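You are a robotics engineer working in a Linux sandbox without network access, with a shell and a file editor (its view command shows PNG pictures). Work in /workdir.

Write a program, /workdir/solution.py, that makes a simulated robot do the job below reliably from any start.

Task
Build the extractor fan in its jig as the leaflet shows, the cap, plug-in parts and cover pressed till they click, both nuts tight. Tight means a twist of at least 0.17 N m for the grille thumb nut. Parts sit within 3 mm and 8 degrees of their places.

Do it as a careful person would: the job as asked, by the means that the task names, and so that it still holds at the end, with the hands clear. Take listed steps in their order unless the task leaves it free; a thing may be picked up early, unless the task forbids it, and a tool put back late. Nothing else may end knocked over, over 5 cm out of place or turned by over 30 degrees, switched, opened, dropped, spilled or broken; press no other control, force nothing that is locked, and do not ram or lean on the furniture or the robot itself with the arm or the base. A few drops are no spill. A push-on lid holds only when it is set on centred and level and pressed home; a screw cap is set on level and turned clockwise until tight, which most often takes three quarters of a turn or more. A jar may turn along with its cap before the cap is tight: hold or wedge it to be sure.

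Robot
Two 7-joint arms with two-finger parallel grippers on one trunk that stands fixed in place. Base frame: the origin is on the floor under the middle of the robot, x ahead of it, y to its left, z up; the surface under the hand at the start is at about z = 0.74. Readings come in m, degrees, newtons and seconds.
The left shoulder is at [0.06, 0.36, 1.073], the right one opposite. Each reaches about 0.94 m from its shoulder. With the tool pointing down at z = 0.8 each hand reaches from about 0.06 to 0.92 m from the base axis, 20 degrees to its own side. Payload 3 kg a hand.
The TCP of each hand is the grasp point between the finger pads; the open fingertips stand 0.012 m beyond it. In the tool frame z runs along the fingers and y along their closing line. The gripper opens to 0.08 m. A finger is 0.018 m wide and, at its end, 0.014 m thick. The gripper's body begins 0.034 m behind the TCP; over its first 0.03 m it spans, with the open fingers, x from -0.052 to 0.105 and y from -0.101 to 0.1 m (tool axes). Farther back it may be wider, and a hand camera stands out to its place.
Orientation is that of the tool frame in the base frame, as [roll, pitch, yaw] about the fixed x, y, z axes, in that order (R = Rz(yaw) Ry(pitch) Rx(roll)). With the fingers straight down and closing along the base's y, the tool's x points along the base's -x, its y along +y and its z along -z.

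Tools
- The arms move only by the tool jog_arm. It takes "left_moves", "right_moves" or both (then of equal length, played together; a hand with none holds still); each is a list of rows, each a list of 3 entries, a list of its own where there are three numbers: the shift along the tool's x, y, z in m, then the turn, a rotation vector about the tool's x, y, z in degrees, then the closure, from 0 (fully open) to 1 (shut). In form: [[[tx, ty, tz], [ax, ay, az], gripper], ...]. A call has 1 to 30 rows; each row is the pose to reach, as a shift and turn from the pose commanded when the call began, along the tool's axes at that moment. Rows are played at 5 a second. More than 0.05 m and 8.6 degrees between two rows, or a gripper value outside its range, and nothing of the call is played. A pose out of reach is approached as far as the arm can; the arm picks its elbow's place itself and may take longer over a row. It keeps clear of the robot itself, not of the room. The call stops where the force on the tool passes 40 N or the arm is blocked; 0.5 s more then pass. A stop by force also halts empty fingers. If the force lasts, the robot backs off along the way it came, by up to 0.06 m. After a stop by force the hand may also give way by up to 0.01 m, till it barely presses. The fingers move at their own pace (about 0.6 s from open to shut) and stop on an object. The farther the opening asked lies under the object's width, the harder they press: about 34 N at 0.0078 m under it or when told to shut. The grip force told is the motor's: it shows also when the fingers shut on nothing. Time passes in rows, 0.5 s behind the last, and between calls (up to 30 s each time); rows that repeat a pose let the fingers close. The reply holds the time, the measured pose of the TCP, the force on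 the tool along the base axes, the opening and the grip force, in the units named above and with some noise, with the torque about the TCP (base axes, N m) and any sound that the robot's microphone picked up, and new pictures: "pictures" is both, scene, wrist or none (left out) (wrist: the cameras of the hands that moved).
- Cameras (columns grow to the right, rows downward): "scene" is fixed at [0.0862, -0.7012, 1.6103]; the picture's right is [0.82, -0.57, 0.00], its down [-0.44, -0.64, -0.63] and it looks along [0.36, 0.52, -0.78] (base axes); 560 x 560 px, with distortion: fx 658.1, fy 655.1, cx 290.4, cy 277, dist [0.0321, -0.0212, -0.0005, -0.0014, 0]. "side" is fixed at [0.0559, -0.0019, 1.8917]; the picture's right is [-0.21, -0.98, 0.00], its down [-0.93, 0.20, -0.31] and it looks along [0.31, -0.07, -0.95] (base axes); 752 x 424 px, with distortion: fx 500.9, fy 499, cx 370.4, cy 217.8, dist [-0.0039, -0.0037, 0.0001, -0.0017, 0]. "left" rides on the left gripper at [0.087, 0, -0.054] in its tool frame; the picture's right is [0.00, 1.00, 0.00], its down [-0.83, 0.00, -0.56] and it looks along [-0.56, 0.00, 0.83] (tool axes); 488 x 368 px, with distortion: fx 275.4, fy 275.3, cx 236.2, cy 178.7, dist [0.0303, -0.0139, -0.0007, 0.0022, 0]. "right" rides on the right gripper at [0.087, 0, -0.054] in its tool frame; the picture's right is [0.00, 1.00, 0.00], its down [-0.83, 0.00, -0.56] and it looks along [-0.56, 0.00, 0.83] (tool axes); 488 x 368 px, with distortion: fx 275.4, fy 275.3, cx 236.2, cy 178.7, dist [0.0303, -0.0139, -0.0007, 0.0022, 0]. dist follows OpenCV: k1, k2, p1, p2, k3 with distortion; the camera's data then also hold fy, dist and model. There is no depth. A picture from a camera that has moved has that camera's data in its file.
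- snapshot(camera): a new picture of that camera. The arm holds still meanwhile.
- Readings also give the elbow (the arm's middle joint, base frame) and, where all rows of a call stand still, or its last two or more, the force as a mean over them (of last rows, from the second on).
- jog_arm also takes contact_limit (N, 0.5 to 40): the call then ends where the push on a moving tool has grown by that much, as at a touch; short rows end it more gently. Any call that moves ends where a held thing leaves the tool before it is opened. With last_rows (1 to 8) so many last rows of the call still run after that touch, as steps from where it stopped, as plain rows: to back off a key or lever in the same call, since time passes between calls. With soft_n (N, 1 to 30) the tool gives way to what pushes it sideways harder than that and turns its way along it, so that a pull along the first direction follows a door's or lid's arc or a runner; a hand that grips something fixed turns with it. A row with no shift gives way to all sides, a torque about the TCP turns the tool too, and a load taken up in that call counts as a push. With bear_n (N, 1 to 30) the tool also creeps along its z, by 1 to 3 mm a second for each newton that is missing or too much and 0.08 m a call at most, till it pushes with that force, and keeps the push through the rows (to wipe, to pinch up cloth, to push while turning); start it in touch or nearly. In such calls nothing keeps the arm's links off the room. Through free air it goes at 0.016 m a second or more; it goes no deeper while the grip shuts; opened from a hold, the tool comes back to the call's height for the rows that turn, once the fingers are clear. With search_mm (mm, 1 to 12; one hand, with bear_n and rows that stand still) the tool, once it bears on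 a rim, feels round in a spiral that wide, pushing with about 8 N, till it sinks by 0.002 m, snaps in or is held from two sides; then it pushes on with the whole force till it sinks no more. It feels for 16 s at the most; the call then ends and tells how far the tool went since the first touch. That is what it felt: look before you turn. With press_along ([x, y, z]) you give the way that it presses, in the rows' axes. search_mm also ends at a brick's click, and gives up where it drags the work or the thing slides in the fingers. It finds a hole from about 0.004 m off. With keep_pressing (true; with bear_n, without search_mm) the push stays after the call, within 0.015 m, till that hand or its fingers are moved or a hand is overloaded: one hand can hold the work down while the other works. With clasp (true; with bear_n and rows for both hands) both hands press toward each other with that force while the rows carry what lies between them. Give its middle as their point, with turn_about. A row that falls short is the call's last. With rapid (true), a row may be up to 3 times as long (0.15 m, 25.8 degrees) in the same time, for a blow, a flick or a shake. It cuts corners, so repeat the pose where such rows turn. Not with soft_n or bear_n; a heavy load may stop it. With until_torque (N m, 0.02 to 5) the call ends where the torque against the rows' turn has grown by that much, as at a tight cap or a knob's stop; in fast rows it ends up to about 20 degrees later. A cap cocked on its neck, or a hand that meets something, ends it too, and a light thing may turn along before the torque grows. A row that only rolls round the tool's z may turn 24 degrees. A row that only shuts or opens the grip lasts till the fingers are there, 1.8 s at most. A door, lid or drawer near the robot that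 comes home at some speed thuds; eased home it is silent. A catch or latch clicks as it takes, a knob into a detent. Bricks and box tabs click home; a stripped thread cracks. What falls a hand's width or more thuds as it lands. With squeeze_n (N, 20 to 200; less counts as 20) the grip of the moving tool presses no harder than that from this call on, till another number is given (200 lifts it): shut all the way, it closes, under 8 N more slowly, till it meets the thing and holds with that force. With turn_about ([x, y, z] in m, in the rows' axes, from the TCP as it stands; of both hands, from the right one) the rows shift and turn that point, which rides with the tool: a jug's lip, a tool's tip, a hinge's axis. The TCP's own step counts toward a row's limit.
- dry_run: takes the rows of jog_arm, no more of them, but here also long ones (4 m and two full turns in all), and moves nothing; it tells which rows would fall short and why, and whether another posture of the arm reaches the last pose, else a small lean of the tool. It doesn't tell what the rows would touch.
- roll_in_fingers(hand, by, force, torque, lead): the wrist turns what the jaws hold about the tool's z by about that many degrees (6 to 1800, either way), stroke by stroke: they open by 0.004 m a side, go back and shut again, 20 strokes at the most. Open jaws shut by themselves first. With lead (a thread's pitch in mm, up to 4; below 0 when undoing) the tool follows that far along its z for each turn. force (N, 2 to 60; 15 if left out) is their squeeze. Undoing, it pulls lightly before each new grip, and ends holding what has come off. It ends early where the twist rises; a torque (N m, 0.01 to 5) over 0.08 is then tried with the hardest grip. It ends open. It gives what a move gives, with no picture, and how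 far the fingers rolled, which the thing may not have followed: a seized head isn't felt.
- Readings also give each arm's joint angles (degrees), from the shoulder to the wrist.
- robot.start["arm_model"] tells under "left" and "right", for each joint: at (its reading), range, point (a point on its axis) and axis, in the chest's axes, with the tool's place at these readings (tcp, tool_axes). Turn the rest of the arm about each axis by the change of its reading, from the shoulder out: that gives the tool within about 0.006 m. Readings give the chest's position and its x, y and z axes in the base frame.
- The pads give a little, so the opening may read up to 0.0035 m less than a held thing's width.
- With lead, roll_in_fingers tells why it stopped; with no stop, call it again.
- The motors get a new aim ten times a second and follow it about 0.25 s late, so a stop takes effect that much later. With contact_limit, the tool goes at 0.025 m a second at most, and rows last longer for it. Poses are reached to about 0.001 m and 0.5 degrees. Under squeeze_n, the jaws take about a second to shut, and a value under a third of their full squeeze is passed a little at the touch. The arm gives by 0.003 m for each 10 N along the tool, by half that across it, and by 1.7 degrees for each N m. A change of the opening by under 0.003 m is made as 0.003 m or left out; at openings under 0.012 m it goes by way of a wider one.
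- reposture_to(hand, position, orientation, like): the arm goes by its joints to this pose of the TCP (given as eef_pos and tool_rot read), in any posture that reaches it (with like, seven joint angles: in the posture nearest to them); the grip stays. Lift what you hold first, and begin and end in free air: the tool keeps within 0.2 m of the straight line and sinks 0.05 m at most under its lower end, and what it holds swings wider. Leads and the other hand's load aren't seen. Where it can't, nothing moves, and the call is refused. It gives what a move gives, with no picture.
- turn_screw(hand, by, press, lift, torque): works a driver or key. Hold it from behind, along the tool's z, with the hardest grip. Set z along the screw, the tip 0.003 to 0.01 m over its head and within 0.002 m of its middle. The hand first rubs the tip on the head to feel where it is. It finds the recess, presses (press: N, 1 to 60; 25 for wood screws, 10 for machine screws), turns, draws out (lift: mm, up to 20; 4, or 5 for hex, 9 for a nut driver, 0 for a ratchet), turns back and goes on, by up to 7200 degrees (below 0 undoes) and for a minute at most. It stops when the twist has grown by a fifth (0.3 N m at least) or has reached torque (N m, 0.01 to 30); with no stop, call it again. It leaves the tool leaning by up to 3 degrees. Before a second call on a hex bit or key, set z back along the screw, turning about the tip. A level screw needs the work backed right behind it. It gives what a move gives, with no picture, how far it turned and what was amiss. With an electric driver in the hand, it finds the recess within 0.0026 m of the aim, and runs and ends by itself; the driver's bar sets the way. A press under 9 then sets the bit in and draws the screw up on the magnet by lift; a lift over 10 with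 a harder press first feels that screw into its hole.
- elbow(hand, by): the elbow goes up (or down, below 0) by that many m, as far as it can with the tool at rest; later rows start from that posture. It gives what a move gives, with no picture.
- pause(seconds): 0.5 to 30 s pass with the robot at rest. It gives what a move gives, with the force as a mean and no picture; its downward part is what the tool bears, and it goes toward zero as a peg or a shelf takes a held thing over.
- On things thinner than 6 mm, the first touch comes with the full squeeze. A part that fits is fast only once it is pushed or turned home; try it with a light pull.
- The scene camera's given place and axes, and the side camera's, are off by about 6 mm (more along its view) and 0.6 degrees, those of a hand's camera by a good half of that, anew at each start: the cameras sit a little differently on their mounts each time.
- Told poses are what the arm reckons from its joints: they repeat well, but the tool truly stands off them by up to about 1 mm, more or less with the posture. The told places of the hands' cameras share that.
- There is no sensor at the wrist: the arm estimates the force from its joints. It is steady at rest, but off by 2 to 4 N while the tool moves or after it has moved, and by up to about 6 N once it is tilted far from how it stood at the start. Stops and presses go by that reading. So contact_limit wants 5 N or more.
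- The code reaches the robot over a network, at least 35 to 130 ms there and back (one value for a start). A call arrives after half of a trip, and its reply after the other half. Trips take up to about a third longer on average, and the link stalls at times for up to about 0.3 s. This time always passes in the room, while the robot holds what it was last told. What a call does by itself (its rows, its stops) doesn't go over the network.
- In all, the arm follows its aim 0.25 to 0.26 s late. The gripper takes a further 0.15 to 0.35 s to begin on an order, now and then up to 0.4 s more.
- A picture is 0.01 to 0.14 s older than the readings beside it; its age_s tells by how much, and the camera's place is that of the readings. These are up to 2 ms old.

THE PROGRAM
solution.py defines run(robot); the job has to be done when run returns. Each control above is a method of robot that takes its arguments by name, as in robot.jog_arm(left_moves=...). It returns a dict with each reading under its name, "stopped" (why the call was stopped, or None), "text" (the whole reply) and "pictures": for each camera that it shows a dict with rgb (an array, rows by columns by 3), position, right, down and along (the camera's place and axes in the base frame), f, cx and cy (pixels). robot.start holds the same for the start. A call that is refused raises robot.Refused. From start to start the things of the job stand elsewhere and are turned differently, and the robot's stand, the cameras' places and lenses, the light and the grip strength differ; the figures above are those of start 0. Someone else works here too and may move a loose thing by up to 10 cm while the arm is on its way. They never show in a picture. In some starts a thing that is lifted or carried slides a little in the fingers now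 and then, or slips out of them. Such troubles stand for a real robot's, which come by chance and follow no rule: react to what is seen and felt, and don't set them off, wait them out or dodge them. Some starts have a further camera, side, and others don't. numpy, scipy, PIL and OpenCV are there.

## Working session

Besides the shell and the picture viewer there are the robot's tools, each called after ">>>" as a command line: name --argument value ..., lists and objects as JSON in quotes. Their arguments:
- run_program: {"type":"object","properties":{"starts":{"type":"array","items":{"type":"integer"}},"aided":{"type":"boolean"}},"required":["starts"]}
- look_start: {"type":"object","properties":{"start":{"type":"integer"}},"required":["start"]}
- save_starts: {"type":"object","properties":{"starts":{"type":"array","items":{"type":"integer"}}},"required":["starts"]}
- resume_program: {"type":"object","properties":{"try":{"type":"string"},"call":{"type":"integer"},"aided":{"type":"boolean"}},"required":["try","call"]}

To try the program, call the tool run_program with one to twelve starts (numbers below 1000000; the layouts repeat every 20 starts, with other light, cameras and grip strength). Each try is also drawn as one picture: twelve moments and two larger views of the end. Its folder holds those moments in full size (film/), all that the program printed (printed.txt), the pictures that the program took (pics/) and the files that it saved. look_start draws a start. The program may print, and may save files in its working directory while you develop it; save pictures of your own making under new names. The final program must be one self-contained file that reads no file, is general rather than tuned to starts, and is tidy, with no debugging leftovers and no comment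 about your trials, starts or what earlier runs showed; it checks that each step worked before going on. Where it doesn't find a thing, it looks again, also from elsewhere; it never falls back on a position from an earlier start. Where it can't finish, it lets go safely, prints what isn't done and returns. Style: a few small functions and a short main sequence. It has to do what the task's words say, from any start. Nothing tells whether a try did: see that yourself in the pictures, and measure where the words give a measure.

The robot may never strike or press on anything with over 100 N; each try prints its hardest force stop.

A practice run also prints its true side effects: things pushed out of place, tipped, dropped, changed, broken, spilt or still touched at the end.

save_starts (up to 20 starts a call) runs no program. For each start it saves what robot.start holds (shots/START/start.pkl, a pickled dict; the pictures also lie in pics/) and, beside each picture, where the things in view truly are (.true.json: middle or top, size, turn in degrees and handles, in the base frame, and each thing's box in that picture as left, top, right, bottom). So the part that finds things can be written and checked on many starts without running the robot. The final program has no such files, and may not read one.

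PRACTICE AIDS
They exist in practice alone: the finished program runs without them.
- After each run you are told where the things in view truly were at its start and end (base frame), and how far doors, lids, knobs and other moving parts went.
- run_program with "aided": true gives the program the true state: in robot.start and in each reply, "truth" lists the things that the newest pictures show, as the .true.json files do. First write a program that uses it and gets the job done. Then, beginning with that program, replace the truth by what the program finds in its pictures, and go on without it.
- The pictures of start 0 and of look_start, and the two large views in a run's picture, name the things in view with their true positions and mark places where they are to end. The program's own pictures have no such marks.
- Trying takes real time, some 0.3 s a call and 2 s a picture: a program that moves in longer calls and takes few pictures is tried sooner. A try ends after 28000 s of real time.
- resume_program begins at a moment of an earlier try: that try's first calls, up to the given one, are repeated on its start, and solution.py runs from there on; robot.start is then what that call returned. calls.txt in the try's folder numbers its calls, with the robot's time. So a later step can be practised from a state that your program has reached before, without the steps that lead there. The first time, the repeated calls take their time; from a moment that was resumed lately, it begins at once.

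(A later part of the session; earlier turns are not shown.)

```bash
cd /workdir; sed -n 1,480p solution.py
```

```text
"""Builds the extractor fan in its jig, in the order of the leaflet.

The hand cameras find the housing and the parts by fitting the outlines of simple models to
their pictures. The hands move over a height map of what was found, and each part is measured
in the fingers, set in, pressed or screwed home and then gauged.
"""
from collections import namedtuple
from contextlib import suppress
from copy import copy
from dataclasses import dataclass
from functools import cached_property, lru_cache
from itertools import cycle, product, takewhile

import cv2
import numpy as np
from numpy.linalg import inv, norm
from scipy.optimize import linear_sum_assignment, minimize
from scipy.spatial.transform import Rotation

MM = 0.001
TABLE = 0.74


class Setback(Exception):
    """A step went wrong in a way that looking again and retrying may mend."""


class Stuck(Exception):
    """The job cannot go on."""


# ---------------------------------------------------------------- poses and shapes

def pose(position=(0, 0, 0), roll=0.0, pitch=0.0, yaw=0.0):
    T = np.eye(4)
    T[:3, :3] = Rotation.from_euler("xyz", [roll, pitch, yaw], degrees=True).as_matrix()
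    T[:3, 3] = position
    return T


def shift(x=0.0, y=0.0, z=0.0):
    return pose((x, y, z))


def tool(position=(0, 0, 0), yaw=0.0, pitch=0.0):
    """A hand that points down, with its camera looking toward yaw. Pitch raises the camera."""
    return pose(position, 0, pitch + 180, yaw)


def nudged(T, x):
    """T shifted by x[:3] and turned about its origin by x[3:] (degrees), in the outer axes."""
    T = T.copy()
    T[:3, :3] = Rotation.from_rotvec(x[3:6], degrees=True).as_matrix() @ T[:3, :3]
    T[:3, 3] += x[:3]
    return T


def raised(T, height):
    return shift(z=max(height - T[2, 3], 0)) @ T


def carry(T, points):
    return np.asarray(points) @ T[:3, :3].T + T[:3, 3]


def heading(v):
    return np.degrees(np.arctan2(v[1], v[0]))


def yaw_of(T):
    """The yaw of a hand's pose."""
    return heading(T[:, 1]) - 90


def pitch_of(T):
    return np.degrees(np.arcsin(T[2, 0]))


def rotation_vector(T):
    return Rotation.from_matrix(T[:3, :3]).as_rotvec(degrees=True)


def alike(A, B):
    return norm((A - B)[:3, 3]) < 8 * MM and norm(rotation_vector(A @ inv(B))) < 10


def wrap(angle, period=360):
    return (angle + period / 2) % period - period / 2


def cylinder(r, *heights, x=0, y=0):
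    """Corner points in metres, from sizes in millimetres; one height gives a flat disc."""
    a = np.linspace(0, 2 * np.pi, 24 if r < 15 else 60, endpoint=False)
    return MM * np.array([(x + r * c, y + r * s, z) for z in heights for c, s in zip(np.cos(a), np.sin(a))])


def box(a, b, *heights, x=0, y=0):
    return MM * np.array([(x + i * a / 2, y + j * b / 2, z) for z in heights for i in (-1, 1) for j in (-1, 1)])


def lattice(x0, x1, y0, y1, *heights):
    """Points that fill rectangles at those heights, 8 mm apart at most."""
    xs, ys = (np.linspace(a, b, int(abs(b - a) / 8) + 2) for a, b in ((x0, x1), (y0, y1)))
    return MM * np.array(list(product(xs, ys, heights)))


# A convex piece of a model. Its outline is lighter or darker inside than outside (tone), or just
# differs, or is not looked for. It hides the outlines of pieces on its own or a lower layer.
# A flat piece shows only from the side that it faces.
Shape = namedtuple("Shape", "points tone layer facing", defaults=[1])
LIGHT, DARK, DIFFERS, UNSEEN = 1, -1, 0, None


def unseen(shapes):
    return [shape._replace(tone=UNSEEN) for shape in shapes]


# ---------------------------------------------------------------- the fan, the leaflet and the hand

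@dataclass(eq=False)
class Kind:
    """A kind of part, modelled as fitted, with its foot at the origin. Lengths are in millimetres."""
    name: str
    shapes: list
    tint: tuple          # log red and blue over green, and log brightness over the table's; or several such
    seats: list          # its foot's places in the housing's frame
    entry: float         # how far over its seat it may first touch
    grip: tuple          # the TCP's height over its foot, and its width there
    push: float          # newtons with which it is pressed home
    clicks: bool = False
    bore: float = 0      # the fingertips straddle so much when they press on its top
    period: float = 0    # the turn in degrees after which it is the same again; 0 if round
    spins: tuple = (0, 180)  # yaws of the hand over the seat that leave the fingers room
    rests: tuple = (0,)  # pitches at which it can rest on the table, the most usual first
    lettered: bool = False

    @cached_property
    def points(self):
        return np.concatenate([np.zeros((1, 3)), *(shape.points for shape in self.shapes)])

    @cached_property
    def size(self):
        return np.ptp(self.points, axis=0)

    @property
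    def ways(self):
        """Turns about its x after which it looks the same but for its lettering."""
        return list(range(0, 360, 90 if self.size[1] > 0.02 else 180)) if self.lettered else [0]


def place(x, y, z, yaw=0):
    return pose(MM * np.array([x, y, z]), yaw=yaw)


def plug_in(name, depth, width, tint, x):
    core = box(depth - 1.8, width - 1.8, 0, 24)
    shapes = [Shape(np.r_[box(depth, width, 0.9, 23.1), core], DIFFERS, 0), Shape(box(depth, width, 23.1), DIFFERS, 1), Shape(core[4:], DIFFERS, 1)]
    return Kind(name, shapes, tint, [place(x, -69, 0)], 6.5, (24, width), 30,
                clicks=True, period=90 if depth == width else 180, rests=(90, 0), lettered=True)


# The housing's frame lies in the middle of its plate, with the row of sockets along x at -y.
PLATE = 73 * MM
STUDS = [(49, -24), (-49, 74)]
HOUSING = [Shape(box(144, 200, 7), LIGHT, 0),
           Shape(cylinder(47.85, 0, y=25), DARK, 1),
           Shape(cylinder(12.3, 0, 9.3, x=14.1, y=-69), DARK, 1),
           *[Shape(box(a + 6.6, b + 6.6, 0, 6.5, x=x, y=-69), DARK, 1) for a, b, x in ((16, 24, -45), (16, 16, -16), (14, 26, 45.1))],
           *[Shape(cylinder(3, 0, 50, x=x, y=y), DIFFERS, 2) for x, y in STUDS]]
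STUD_TIPS = [Shape(cylinder(3, 38, 50, x=x, y=y), DIFFERS, 0) for x, y in STUDS]
JIG = [Shape(points, UNSEEN, -1) for points in (box(180, 238, -73, -63), box(170, 92, -73, 7), box(102, 228, -73, 7), box(146, 202, -73, 7))]
LEAFLET = [Shape(box(6, 420, 0, 8.25 * (k + 1), x=6 * k + 3), UNSEEN, 0) for k in range(32)]

MOTOR = Kind("motor", [Shape(cylinder(19.8, 1, 35.5), DIFFERS, 0), Shape(cylinder(20.1, 36), DIFFERS, 1), Shape(cylinder(3, 36, 70), DIFFERS, 2)],
             (0.03, -0.12, -0.25), [place(0, 25, -51)], 17, (60, 6), 12, rests=(0, 90))
IMPELLER = Kind("impeller", [Shape(cylinder(43, 2, 15), UNSEEN, 0), Shape(cylinder(14.8, 24.6), DIFFERS, 1), Shape(cylinder(3.3, 25.2), DARK, 2)],
                (-0.6, 0.48, -0.5), [place(0, 25, -15.5)], 34.5, (29.5, 28), 30, bore=9)
CAP = Kind("shaft cap", [Shape(np.r_[cylinder(9.6, 0), cylinder(9.9, 9.3), cylinder(8.4, 12.3), cylinder(5, 14)], DARK, 0),
                         Shape(cylinder(9.6, 0), DIFFERS, 1, -1), Shape(cylinder(4, 0), DARK, 2, -1)],
           (-0.04, -0.18, -1.7), [place(0, 25, 10)], 9, (15, 19), 30, clicks=True, rests=(0, 90, 180))
SENSOR = plug_in("damp sensor", 16, 16, (0.14, -1.15, 0.6), -16)
TIMER = plug_in("timer module", 16, 24, (-0.7, -0.76, 0), -45)
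TERMINAL = plug_in("terminal block", 14, 26, (0.72, -0.76, 0.1), 45.1)
CAPACITOR = Kind("capacitor", [Shape(np.r_[cylinder(9, 1.2, 25.4), cylinder(7.8, 0, 26.6)], DIFFERS, 0), Shape(cylinder(7.2, 27.4), LIGHT, 1)],
                 ((0.08, 0.14, -0.45), (0.36, 0.55, -1)), [place(13.9, -69, 0)], 9.3, (27, 17), 30, rests=(0, 90, 180))
COVER = Kind("wiring cover", [Shape(box(119.5, 39.6, 0, 32), DIFFERS, 0), Shape(box(119.5, 39.6, 32), DIFFERS, 1),
                              Shape(box(119.5, 39.6, 0), DIFFERS, 1, -1), Shape(box(114.3, 35, 0), DARK, 2, -1)],
             ((0, -0.07, 0.2), (0.08, -0.13, -1)), [place(0, -69, 0)], 27, (27, 40), 30, clicks=True, period=180, rests=(0, 90))
SPACER = Kind("spacer", [Shape(cylinder(7.7, 0, 30), DARK, 0)],
              (-0.08, -0.15, -1.9), [place(x, y, 0) for x, y in STUDS], 50, (33, 14.5), 8, bore=10.5, spins=(90, -90), rests=(0, 90))
EARS = (69.3, -69.3)
GRILLE = Kind("grille", [Shape(cylinder(55, 0, 4.9), DIFFERS, 0), Shape(cylinder(50.3, 4.9), DARK, 1), Shape(cylinder(45.5, 4.9), LIGHT, 2),
                         Shape(box(130, 12, 4.9), LIGHT, 0), Shape(box(100, 3.6, 4.9), LIGHT, 3),
                         Shape(cylinder(17, 4.9, 17.2), UNSEEN, 4), Shape(cylinder(17, 17.2), DIFFERS, 5), Shape(cylinder(15, 18), UNSEEN, -1),
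                         *[Shape(cylinder(r, 4.9, x=x), tone, layer) for x in EARS for r, tone, layer in ((8.9, LIGHT, 0), (3.6, DARK, 1))]],
              (0.07, -0.11, 0.55), [place(0, 25, 30, yaw=-45)], 20, (19.5, 33), 8, period=180, spins=(0, 180, 30, -30, 150, 210))
NUT = Kind("thumb nut", [Shape(np.r_[cylinder(6.8, 0), cylinder(12.1, 4.5, 13)], DIFFERS, 0), Shape(cylinder(12.2, 13.4), DIFFERS, 1),
                         Shape(cylinder(3.4, 14), DARK, 2), Shape(cylinder(12.4, 4.5), DIFFERS, 1, -1),
                         Shape(cylinder(6.7, 0), DIFFERS, 2, -1), Shape(cylinder(3.6, 0.2), DARK, 3, -1)],
           (0.04, -0.15, 0.35), [place(x, y, 35) for x, y in STUDS], 15, (15.5, 24), 6, bore=9, spins=(90, -90), rests=(0, 90, 180))
KINDS = [MOTOR, IMPELLER, CAP, SENSOR, TIMER, TERMINAL, CAPACITOR, COVER, SPACER, GRILLE, NUT]
LOOKALIKES = {CAP: [SPACER], SPACER: [CAP]}
STEPS = [(kind, seat) for kind in KINDS for seat in kind.seats]


def fingers(width):
    """What the fingers hide from their camera, in the tool's frame."""
    half = width / MM / 2
    return [Shape(points, UNSEEN, 0) for s in (1, -1) for points in (
        box(19, 16, -9, 12.5, y=s * (half + 7.5)), np.r_[box(19, 10, -5, y=s * (half + 11)), box(24, 22, -26, -45, y=s * (half + 17))])]


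LENS = MM * np.array([87, 0, -54])
GRIPPER = np.concatenate([lattice(-20, 20, -101, 101, -35), lattice(-26, 26, -101, 101, -55), lattice(-32, 32, -101, 101, -80, -115),
                          lattice(-53, -30, -16, 16, -49, -67, -85), lattice(75, 101, -13, 13, -51), lattice(25, 114, -13, 13, -74, -95),
                          cylinder(50, -115), cylinder(65, -160, -200, -240, -280), cylinder(30, -115, -160, y=62)])
WRIST = np.array([p for p in np.r_[lattice(0, 155, -155, 155, -165), cylinder(154, -190, -215, -240)]
                  if norm(p[:2]) < 0.155 and p[0] >= 0])  # with x toward the shoulder


@lru_cache
def hand_points(width):
    """The bulk of the hand at that opening, in the tool's frame."""
    half = width / MM / 2
    finger = np.r_[lattice(-9, 9, half, half + 14, 12, -8), lattice(-11, 11, half + 8, half + 26, -25)]
    return np.r_[GRIPPER, finger, finger * [1, -1, 1]]


@dataclass(eq=False)
class Thing:
    kind: Kind
    pose: np.ndarray

    @property
    def body(self):
        return self.pose, self.kind.shapes

    @property
    def points(self):
        return carry(self.pose, self.kind.points)

    @property
    def middle(self):
        return carry(self.pose, [0, 0, self.kind.size[2] / 2])

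    @property
    def upright(self):
        return self.pose[2, 2] > 0.9

    @property
    def inverted(self):
        return bool(self.pose[2, 2] < -0.9)

    @property
    def directed(self):
        """False if a turn on the spot makes no difference."""
        return bool(self.kind.period or abs(self.pose[2, 2]) < 0.9)


def moved(thing, x):
    """The thing shifted by x[:3] and turned about its middle by x[3:]."""
    return Thing(thing.kind, nudged(shift(*thing.middle), x) @ shift(*-thing.middle) @ thing.pose)


def rolled(thing, angle):
    """The thing turned about its middle, round its own x."""
    return moved(thing, np.r_[0, 0, 0, angle * thing.pose[:3, 0]])


def resting(kind, turn, spot):
    """A thing, turned as given, that rests on the table with its middle over the spot."""
    thing = Thing(kind, turn.copy())
    thing.pose[:3, 3] += [*(spot[:2] - thing.middle[:2]), TABLE - thing.points[:, 2].min()]
    return thing


# ---------------------------------------------------------------- pictures

class View:
    """A picture from a hand camera, with the hand's pose at that moment."""

    def __init__(self, picture, arm):
        self.arm, self.tool = arm, arm.pose
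        self.screens = [(arm.pose, fingers(arm.width))]  # bodies that stand before what is looked at
        self.told = shift(*picture["position"])
        self.told[:3, :3] = Rotation.from_matrix(np.c_[picture["right"], picture["down"], picture["along"]]).as_matrix()
        self.focal = np.array([picture["f"], picture.get("fy", picture["f"])])
        self.centre = np.array([picture["cx"], picture["cy"]])
        self.distortion = picture.get("dist", [0] * 5)
        self.image = cv2.GaussianBlur(picture["rgb"].astype("f4"), (0, 0), 0.7)
        self.size = np.array(self.image.shape[1::-1])

    @property
    def camera(self):
        return self.told @ self.arm.mount

    def project(self, local):
        """Pixels of points given in the camera's own frame."""
        x, y = np.moveaxis(local[..., :2] / np.maximum(local[..., 2:], 0.01), -1, 0)
        k1, k2, p1, p2, k3 = self.distortion
        r = np.minimum(x * x + y * y, 1.5)
        gain = 1 + r * (k1 + r * (k2 + r * k3)) + 2 * (p1 * np.clip(y, -1, 1) + p2 * np.clip(x, -1, 1))
        return self.centre + self.focal * np.stack([x * gain + p2 * r, y * gain + p1 * r], -1)

    def pixels(self, points):
        return self.project(carry(inv(self.camera), points))

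    def mask(self, T, shapes, corner=(0, 0), size=None):
        """The pixels that the shapes cover, in the whole picture or in a window of it."""
        mask = np.zeros((self.size if size is None else size)[::-1], "u1")
        for shape in shapes:
            outline = np.clip(self.pixels(carry(T, shape.points)) - corner, -9999, 9999)
            cv2.fillConvexPoly(mask, cv2.convexHull(np.int32(outline * 16)), 1, shift=4)
        return mask > 0

    def sample(self, image, points):
        """Values of an image of this view at a grid of places; NaN outside the picture."""
        at = self.pixels(points).astype("f4")
        return cv2.remap(image, at[..., 0], at[..., 1], cv2.INTER_LINEAR, borderValue=(np.nan,) * 4)

    def features(self):
        """Per pixel: how surely it isn't teal table, its log red and blue tint, its log brightness."""
        r, g, b = np.moveaxis(self.image, 2, 0)
        teal = (g - r > 0.15 * g + 3) & (np.abs(b - 0.88 * g) < 0.15 * g)
        red, blue, green = (np.median(v[teal]) for v in (r / (g + 1), b / (g + 1), g))
        around = cv2.medianBlur(g.astype("u1"), 31)
        sign = np.max([r - g * (1 + red) / 2 + 3, np.abs(b - g * blue) - 0.14 * g - 3, np.minimum(0.45 * around, 0.33 * green) - g], 0)
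        low, high = cv2.erode(sign, np.ones((5, 5))), cv2.dilate(sign, np.ones((5, 5)))
        sign -= (low < 0) * np.maximum(0.4 * high + 0.6 * low, 0)  # puts a blurred edge back in its place
        solid = np.clip(0.5 + sign / (4 + 0.08 * g), 0, 1)
        out = np.dstack([solid, np.log((r + 4) / (g + 4)), np.log((b + 4) / (g + 4)), np.log((g + 4) / green)])
        for body in self.screens:
            out[self.mask(*body)] = np.nan
        return out.astype("f4")


def outline_marks(view, bodies):
    """Points along the visible outlines of bodies, each a (pose in the camera's frame, shapes).

    A row holds the body's number, the point in the body's frame, the outward normal in the
    picture, the tone and a weight, by which small pieces count too. A later body hides an earlier one.
    """
    pieces = []
    for number, (T, shapes) in enumerate(bodies):
        for shape in shapes:
            local = carry(T, shape.points)
            if not np.ptp(shape.points[:, 2]) and local[0] @ T[:3, 2] * shape.facing > 0:
                continue
            depth = np.maximum(local[:, 2], 0.01)
            flat = local[:, :2] / depth[:, None] * view.focal
            hull = cv2.convexHull(flat.astype("f4"), returnPoints=False)[:, 0]
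            sides = np.roll(flat[hull], -1, 0) - flat[hull]
            lengths = norm(sides, axis=1) + 1e-9
            normals = sides[:, ::-1] * [1, -1] / lengths[:, None]
            pieces.append(((number, shape.layer), shape, hull, flat[hull], sides, lengths, normals, depth))
    rows = [np.zeros((0, 8))]
    for piece in pieces:
        rank, shape, hull, corners, sides, lengths, normals, depth = piece
        if shape.tone is UNSEEN:
            continue
        run = np.r_[0, np.cumsum(lengths)]
        along = np.arange(1.5, run[-1], max(3.0, run[-1] / 400))
        side = np.searchsorted(run, along) - 1
        t = (along - run[side]) / lengths[side]
        at = corners[side] + t[:, None] * sides[side]
        shown = (np.abs(at + view.centre - view.size / 2) < view.size / 2 - 8).all(1)
        for other in pieces:
            if other is not piece and other[0] >= rank:
                shown &= (at @ other[6].T - (other[3] * other[6]).sum(1)).max(1) > 2
        a, b = hull[side], np.roll(hull, -1)[side]
        t = (t * depth[a] / (t * depth[a] + (1 - t) * depth[b]))[:, None]
        points = shape.points[a] * (1 - t) + shape.points[b] * t
        each = np.ones_like(t)
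        rows.append(np.c_[each * rank[0], points, normals[side], each * shape.tone, each * 25 / max(shown.sum(), 25)][shown])
    return np.concatenate(rows)


def mark_pixels(view, bodies, marks):
    T = np.array([T for T, _ in bodies])[marks[:, 0].astype(int)]
    return view.project(np.einsum("nij,nj->ni", T[:, :3, :3], marks[:, 1:4]) + T[:, :3, 3])


def nearest_edges(view, at, marks, reach):
    """For each mark, the pixel of the best edge within reach along its normal, and a weight."""
    if not len(marks):
        return at, np.zeros(0)
    normals, tone = marks[:, 4:6], marks[:, 6:7]
    steps = np.arange(-reach - 1, reach + 1.1, 0.5)
    profile = 0
    for k in (-1, 0, 1):
        line = (at + k * normals[:, ::-1] * [1, -1])[:, None] + steps[:, None] * normals[:, None]
        profile += cv2.remap(view.image, line.astype("f4"), None, cv2.INTER_CUBIC, borderMode=cv2.BORDER_REPLICATE) / 3
    drop = profile[:, :-2] - profile[:, 2:]
    drop = np.where(tone == DIFFERS, np.sqrt((drop ** 2).mean(2)), tone * drop[..., 1:].mean(2))
    before, here, after, steps = drop[:, :-2], drop[:, 1:-1], drop[:, 2:], steps[2:-2]
    peaks = here * ((here >= before) & (here > after))
    best = np.arange(len(at)), np.argmax(peaks * np.exp(-0.5 * (steps / reach) ** 2), 1)
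    bend = np.minimum(before[best] - 2 * here[best] + after[best], -1e-6)
    offset = steps[best[1]] + np.clip(0.25 * (before[best] - after[best]) / bend, -0.25, 0.25)
    return at + offset[:, None] * normals, np.clip((peaks[best] - 1.5) / 5, 0, 1)


def fit_outlines(scenes, spread, reaches=(8, 5, 3, 2, 2)):
    """Finds the x, near zero within its spread, at which scenes(x) lie best on the pictures' edges.

    scenes(x) gives (view, bodies) pairs. Returns x and each body's share of outline on an edge.
    """
    spread = np.array(spread, float)
    free = np.diag(spread)[spread > 0]
    x = np.zeros(len(spread))
    for reach in reaches:
        found = []
        for view, bodies in scenes(x):
            marks = outline_marks(view, bodies)
            found.append((marks, *nearest_edges(view, mark_pixels(view, bodies, marks), marks, reach)))

        def misses(x):
            return np.concatenate([((mark_pixels(view, bodies, marks) - edges) * marks[:, 4:6]).sum(1)
                                   for (view, bodies), (marks, edges, _) in zip(scenes(x), found)])

        strength, miss = np.concatenate([f[2] for f in found]), misses(x)
        slope = np.stack([(misses(x + 0.01 * f) - miss) / 0.01 for f in free], 1)
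        step = np.zeros(len(free))
        for scale in np.geomspace(reach, max(0.5, reach / 5), 8):
            weighted = slope.T * strength / (1 + ((miss + slope @ step) / scale) ** 2) ** 2
            step = -np.linalg.solve(weighted @ slope + np.eye(len(free)), weighted @ miss + x[spread > 0] / spread[spread > 0])
        x += step @ free
    hit = (np.abs(misses(x)) < 1.2) & (strength > 0.2)
    owner, weight = np.concatenate([f[0] for f in found])[:, [0, 7]].T
    return x, [weight[hit & (owner == k)].sum() / max(10, weight[owner == k].sum()) for k in range(len(bodies))]


def best_fit(scenes, spread, starts):
    """The best of the first body's outline fits from several starts. The first start wins close calls."""
    fits = []
    for start in starts:
        x, hits = fit_outlines(lambda x: scenes(start + x), spread, (4, 3, 2, 2))
        fits.append((hits[0] - 0.1 * bool(fits), start + x, hits[0]))
    return max(fits, key=lambda fit: fit[0])[1:]


def seen_from(view, bodies, mount=np.zeros(6)):
    """The scene of a view: the bodies, given in the base frame, and the screens before them."""
    back = inv(view.camera @ nudged(np.eye(4), mount))
    return view, [(back @ T, shapes) for T, shapes in [*bodies, *view.screens]]


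# ---------------------------------------------------------------- finding things

CELL = 2 * MM
GRID = np.stack(np.meshgrid(np.arange(0, 1.3, CELL), np.arange(-0.9, 0.9, CELL)), -1)


def cells(points):
    """Column and row in the maps of the table."""
    return (np.asarray(points)[..., :2] - GRID[0, 0]) / CELL


def value_at(maps, points):
    column, row = np.clip(cells(points).round().astype(int), 0, np.array(GRID.shape[1::-1]) - 1).T
    return maps[..., row, column]


def paint(canvas, points, value):
    cv2.fillConvexPoly(canvas, cv2.convexHull(np.int32(cells(points) * 16)), value, shift=4)
    return canvas


def footprint(points, margin=0):
    """A map of the places under a convex solid, and so many cells round it."""
    return grown(paint(np.zeros(GRID.shape[:2], "u1"), points, 1), margin) > 0


def grown(image, radius):
    return cv2.dilate(image, cv2.getStructuringElement(cv2.MORPH_ELLIPSE, (2 * round(radius) + 1,) * 2))


def level_maps(views, images, height):
    """The images as they show the level at that height, from above."""
    points = np.dstack([GRID, np.full(GRID.shape[:2], height)])
```

```bash
cd /workdir; ls runs/046_start237 | head; for s in 227 228 229 230 231 232 233 234 235 236 237 238; do echo "== $s: $(tr '\n' '|' < runs/046_start$s/printed.txt | cut -c1-260)"; done; echo; grep -n roll_in runs/046_start237/calls.txt | cut -c1-260 | head; tail -3 runs/046_start237/calls.txt | cut -c1-200
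```

```text
calls.txt
film
film.png
pics
printed.txt
solution.py
== 227: Trying again: the timer module is not where it was.|
== 228: Trying again: the capacitor slipped out of the fingers.|Trying again: no hand gets at the wiring cover.|
== 229: 
== 230: 
== 231: Trying again: the terminal block slipped out of the fingers.|Trying again: the thumb nut slipped out of the fingers.|Trying again: the thumb nut is not where it was.|
== 232: Trying again: the timer module is not where it was.|Trying again: the grille slipped out of the fingers.|Trying again: the grille was not found.|Trying again: the grille was not found.|Trying again: the grille was not found.|Trying again: the grille was not fo
== 233: Trying again: the thumb nut is not where it was.|Trying again: the damp sensor slipped out of the fingers.|Trying again: the capacitor was not found.|
== 234: 
== 235: 
== 236: 
== 237: Trying again: the spacer slipped out of the fingers.|
== 238: Trying again: the damp sensor is not where it was.|

540:540 1053.0 s roll_in_fingers
541:541 1114.9 s roll_in_fingers
542:542 1147.6 s roll_in_fingers
567:567 1250.1 s roll_in_fingers
568:568 1312.0 s roll_in_fingers
569:569 1387.1 s roll_in_fingers
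577 1398.7 s jog_arm
578 1403.4 s jog_arm
579 1405.2 s jog_arm
```

```bash
cd /workdir; cat src/i_fitting.py
```

```text
# ---------------------------------------------------------------- fitting parts

def on_both_studs(room, arm, fitted):
    """False if an ear of the held grille has gone down beside its stud."""
    measure_over_seat(room, arm)
    misses = carry(arm.pose @ arm.held.pose - room.housing @ fitted, MM * np.outer(EARS, [1, 0, 0]))
    return norm(misses[:, :2], axis=1).max() < 5 * MM


def set_in(room, arm, fitted):
    """Lowers the held part into its seat and pushes it in."""
    kind = arm.held.kind

    def goal(height):
        return shift(z=height * MM) @ room.housing @ fitted @ inv(arm.held.pose)

    def entered():
        return arm.pose[2, 3] < goal(kind.entry - 5)[2, 3]

    room.travel(arm, goal(kind.entry + 12))
    for attempt in range(3):
        measure_over_seat(room, arm)
        arm.go(goal(kind.entry + 5), 0.004)
        arm.clicked = False
        arm.feel(goal(-4), 0.003)
        if not entered():
            arm.search(max(kind.push, 10))
        arm.bear(kind.push)
        if kind.lettered and not arm.clicked and attempt:
            arm.shove()
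        went_in = arm.clicked or entered() and not kind.lettered  # a block that tips over on the rim sinks too
        arm.ease_off()
        if went_in and (kind is not GRILLE or on_both_studs(room, arm, fitted)):
            return
        arm.go(goal(kind.entry + 12), 0.005)
    raise Setback(f"the {kind.name} would not go in")


def press_home(room, arm, thing, yaw):
    """Presses on a part's top with the fingertips, and gauges its height with them. False if it isn't there."""
    kind = thing.kind
    touch = tool(carry(room.housing @ thing.pose, [0, 0, kind.size[2] + 12 * MM]), yaw)
    if norm((arm.aim - touch)[:2, 3]) < 0.02:
        arm.go(shift(z=max(touch[2, 3] + 0.012 - arm.aim[2, 3], 0.02)) @ arm.aim, 0.015)
    else:
        room.travel(arm, shift(z=0.02) @ touch)
    arm.set_fingers(kind.bore * MM)
    if arm.width > (kind.bore + 3) * MM:
        let_go(arm)
        raise Stuck(f"the {kind.name} stands far too high")
    arm.go(shift(z=0.01) @ touch, 0.015)
    arm.feel(shift(z=-4 * MM) @ touch, 0.003)
    arm.bear(kind.push)
    if kind.push > 20 and (arm.pose - touch)[2, 3] > 1.5 * MM or kind.clicks and not arm.clicked:
        arm.shove()
    gap = (arm.pose - touch)[2, 3]
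    arm.ease_off()
    arm.go(shift(z=0.02) @ touch, 0.015)
    if gap > 3 * MM:
        raise Setback(f"the {kind.name} stands {gap / MM:.0f} mm too high")
    if gap > -3 * MM and kind.clicks and not arm.clicked:
        raise Setback(f"the {kind.name} has not clicked")
    return gap > -3 * MM


def tighten(arm):
    """Screws the nut down. Where the fingers slip on it first, the torque asked for is eased."""
    arm.held = None
    for torque in (0.25, 0.25, 0.25, 0.22, 0.2, 0.185):
        arm.take_in(arm.robot.roll_in_fingers(hand=arm.side, by=1800, force=15, torque=torque, lead=1.0))
        arm.aim, arm.opening = arm.pose, arm.width
        if "torque asked for" in str(arm.reply["stopped"]):
            return
    raise Stuck("a thumb nut did not come tight")


def fit_part(room, kind, seat):
    near = [thing for thing in room.loose if thing.kind is kind]
    if not near:
        raise Setback(f"the {kind.name} was not found")
    arm, fitted = fetch(room, min(near, key=lambda thing: norm(thing.middle - (room.housing @ seat)[:3, 3])), seat)
    set_in(room, arm, fitted)
    if kind is NUT:
        tighten(arm)
    else:
        let_go(arm, 5 * MM if kind.lettered else 20 * MM)  # widely where there is room, as a part may cling to a pad
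    room.fitted.append(Thing(kind, fitted))
    if not persist(room, press_home, arm, room.fitted[-1], yaw_of(arm.aim)):
        room.fitted.pop()
        raise Setback(f"the {kind.name} is not in its place")


def free_hands(room):
    """Takes the hands clear, and puts down whatever they still hold."""
    for arm in room.arms:
        room.park(arm)
    for arm in room.arms:
        if arm.held:
            set_down(room, arm, arm.pitch)
            room.park(arm)


def persist(room, step, *arguments):
    """Does a step. After a setback it frees the hands, looks the table over and tries again."""
    for attempt in range(10):
        try:
            if attempt and step is not first_survey:
                free_hands(room)
                survey(room)
            return step(room, *arguments)
        except Setback as setback:
            print(f"Trying again: {setback}.")
            last = setback
    raise Stuck(last)


def run(robot):
    room = Room(robot)
    try:
        persist(room, first_survey)
        persist(room, clear_round_jig)
        for kind, seat in STEPS:
            persist(room, fit_part, kind, seat)
    except (Stuck, robot.Refused) as reason:
        print(f"Stopped: {reason}. Not fitted: {', '.join(kind.name for kind, _ in STEPS[len(room.fitted):])}.")
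    with suppress(Setback, robot.Refused):
        free_hands(room)
```

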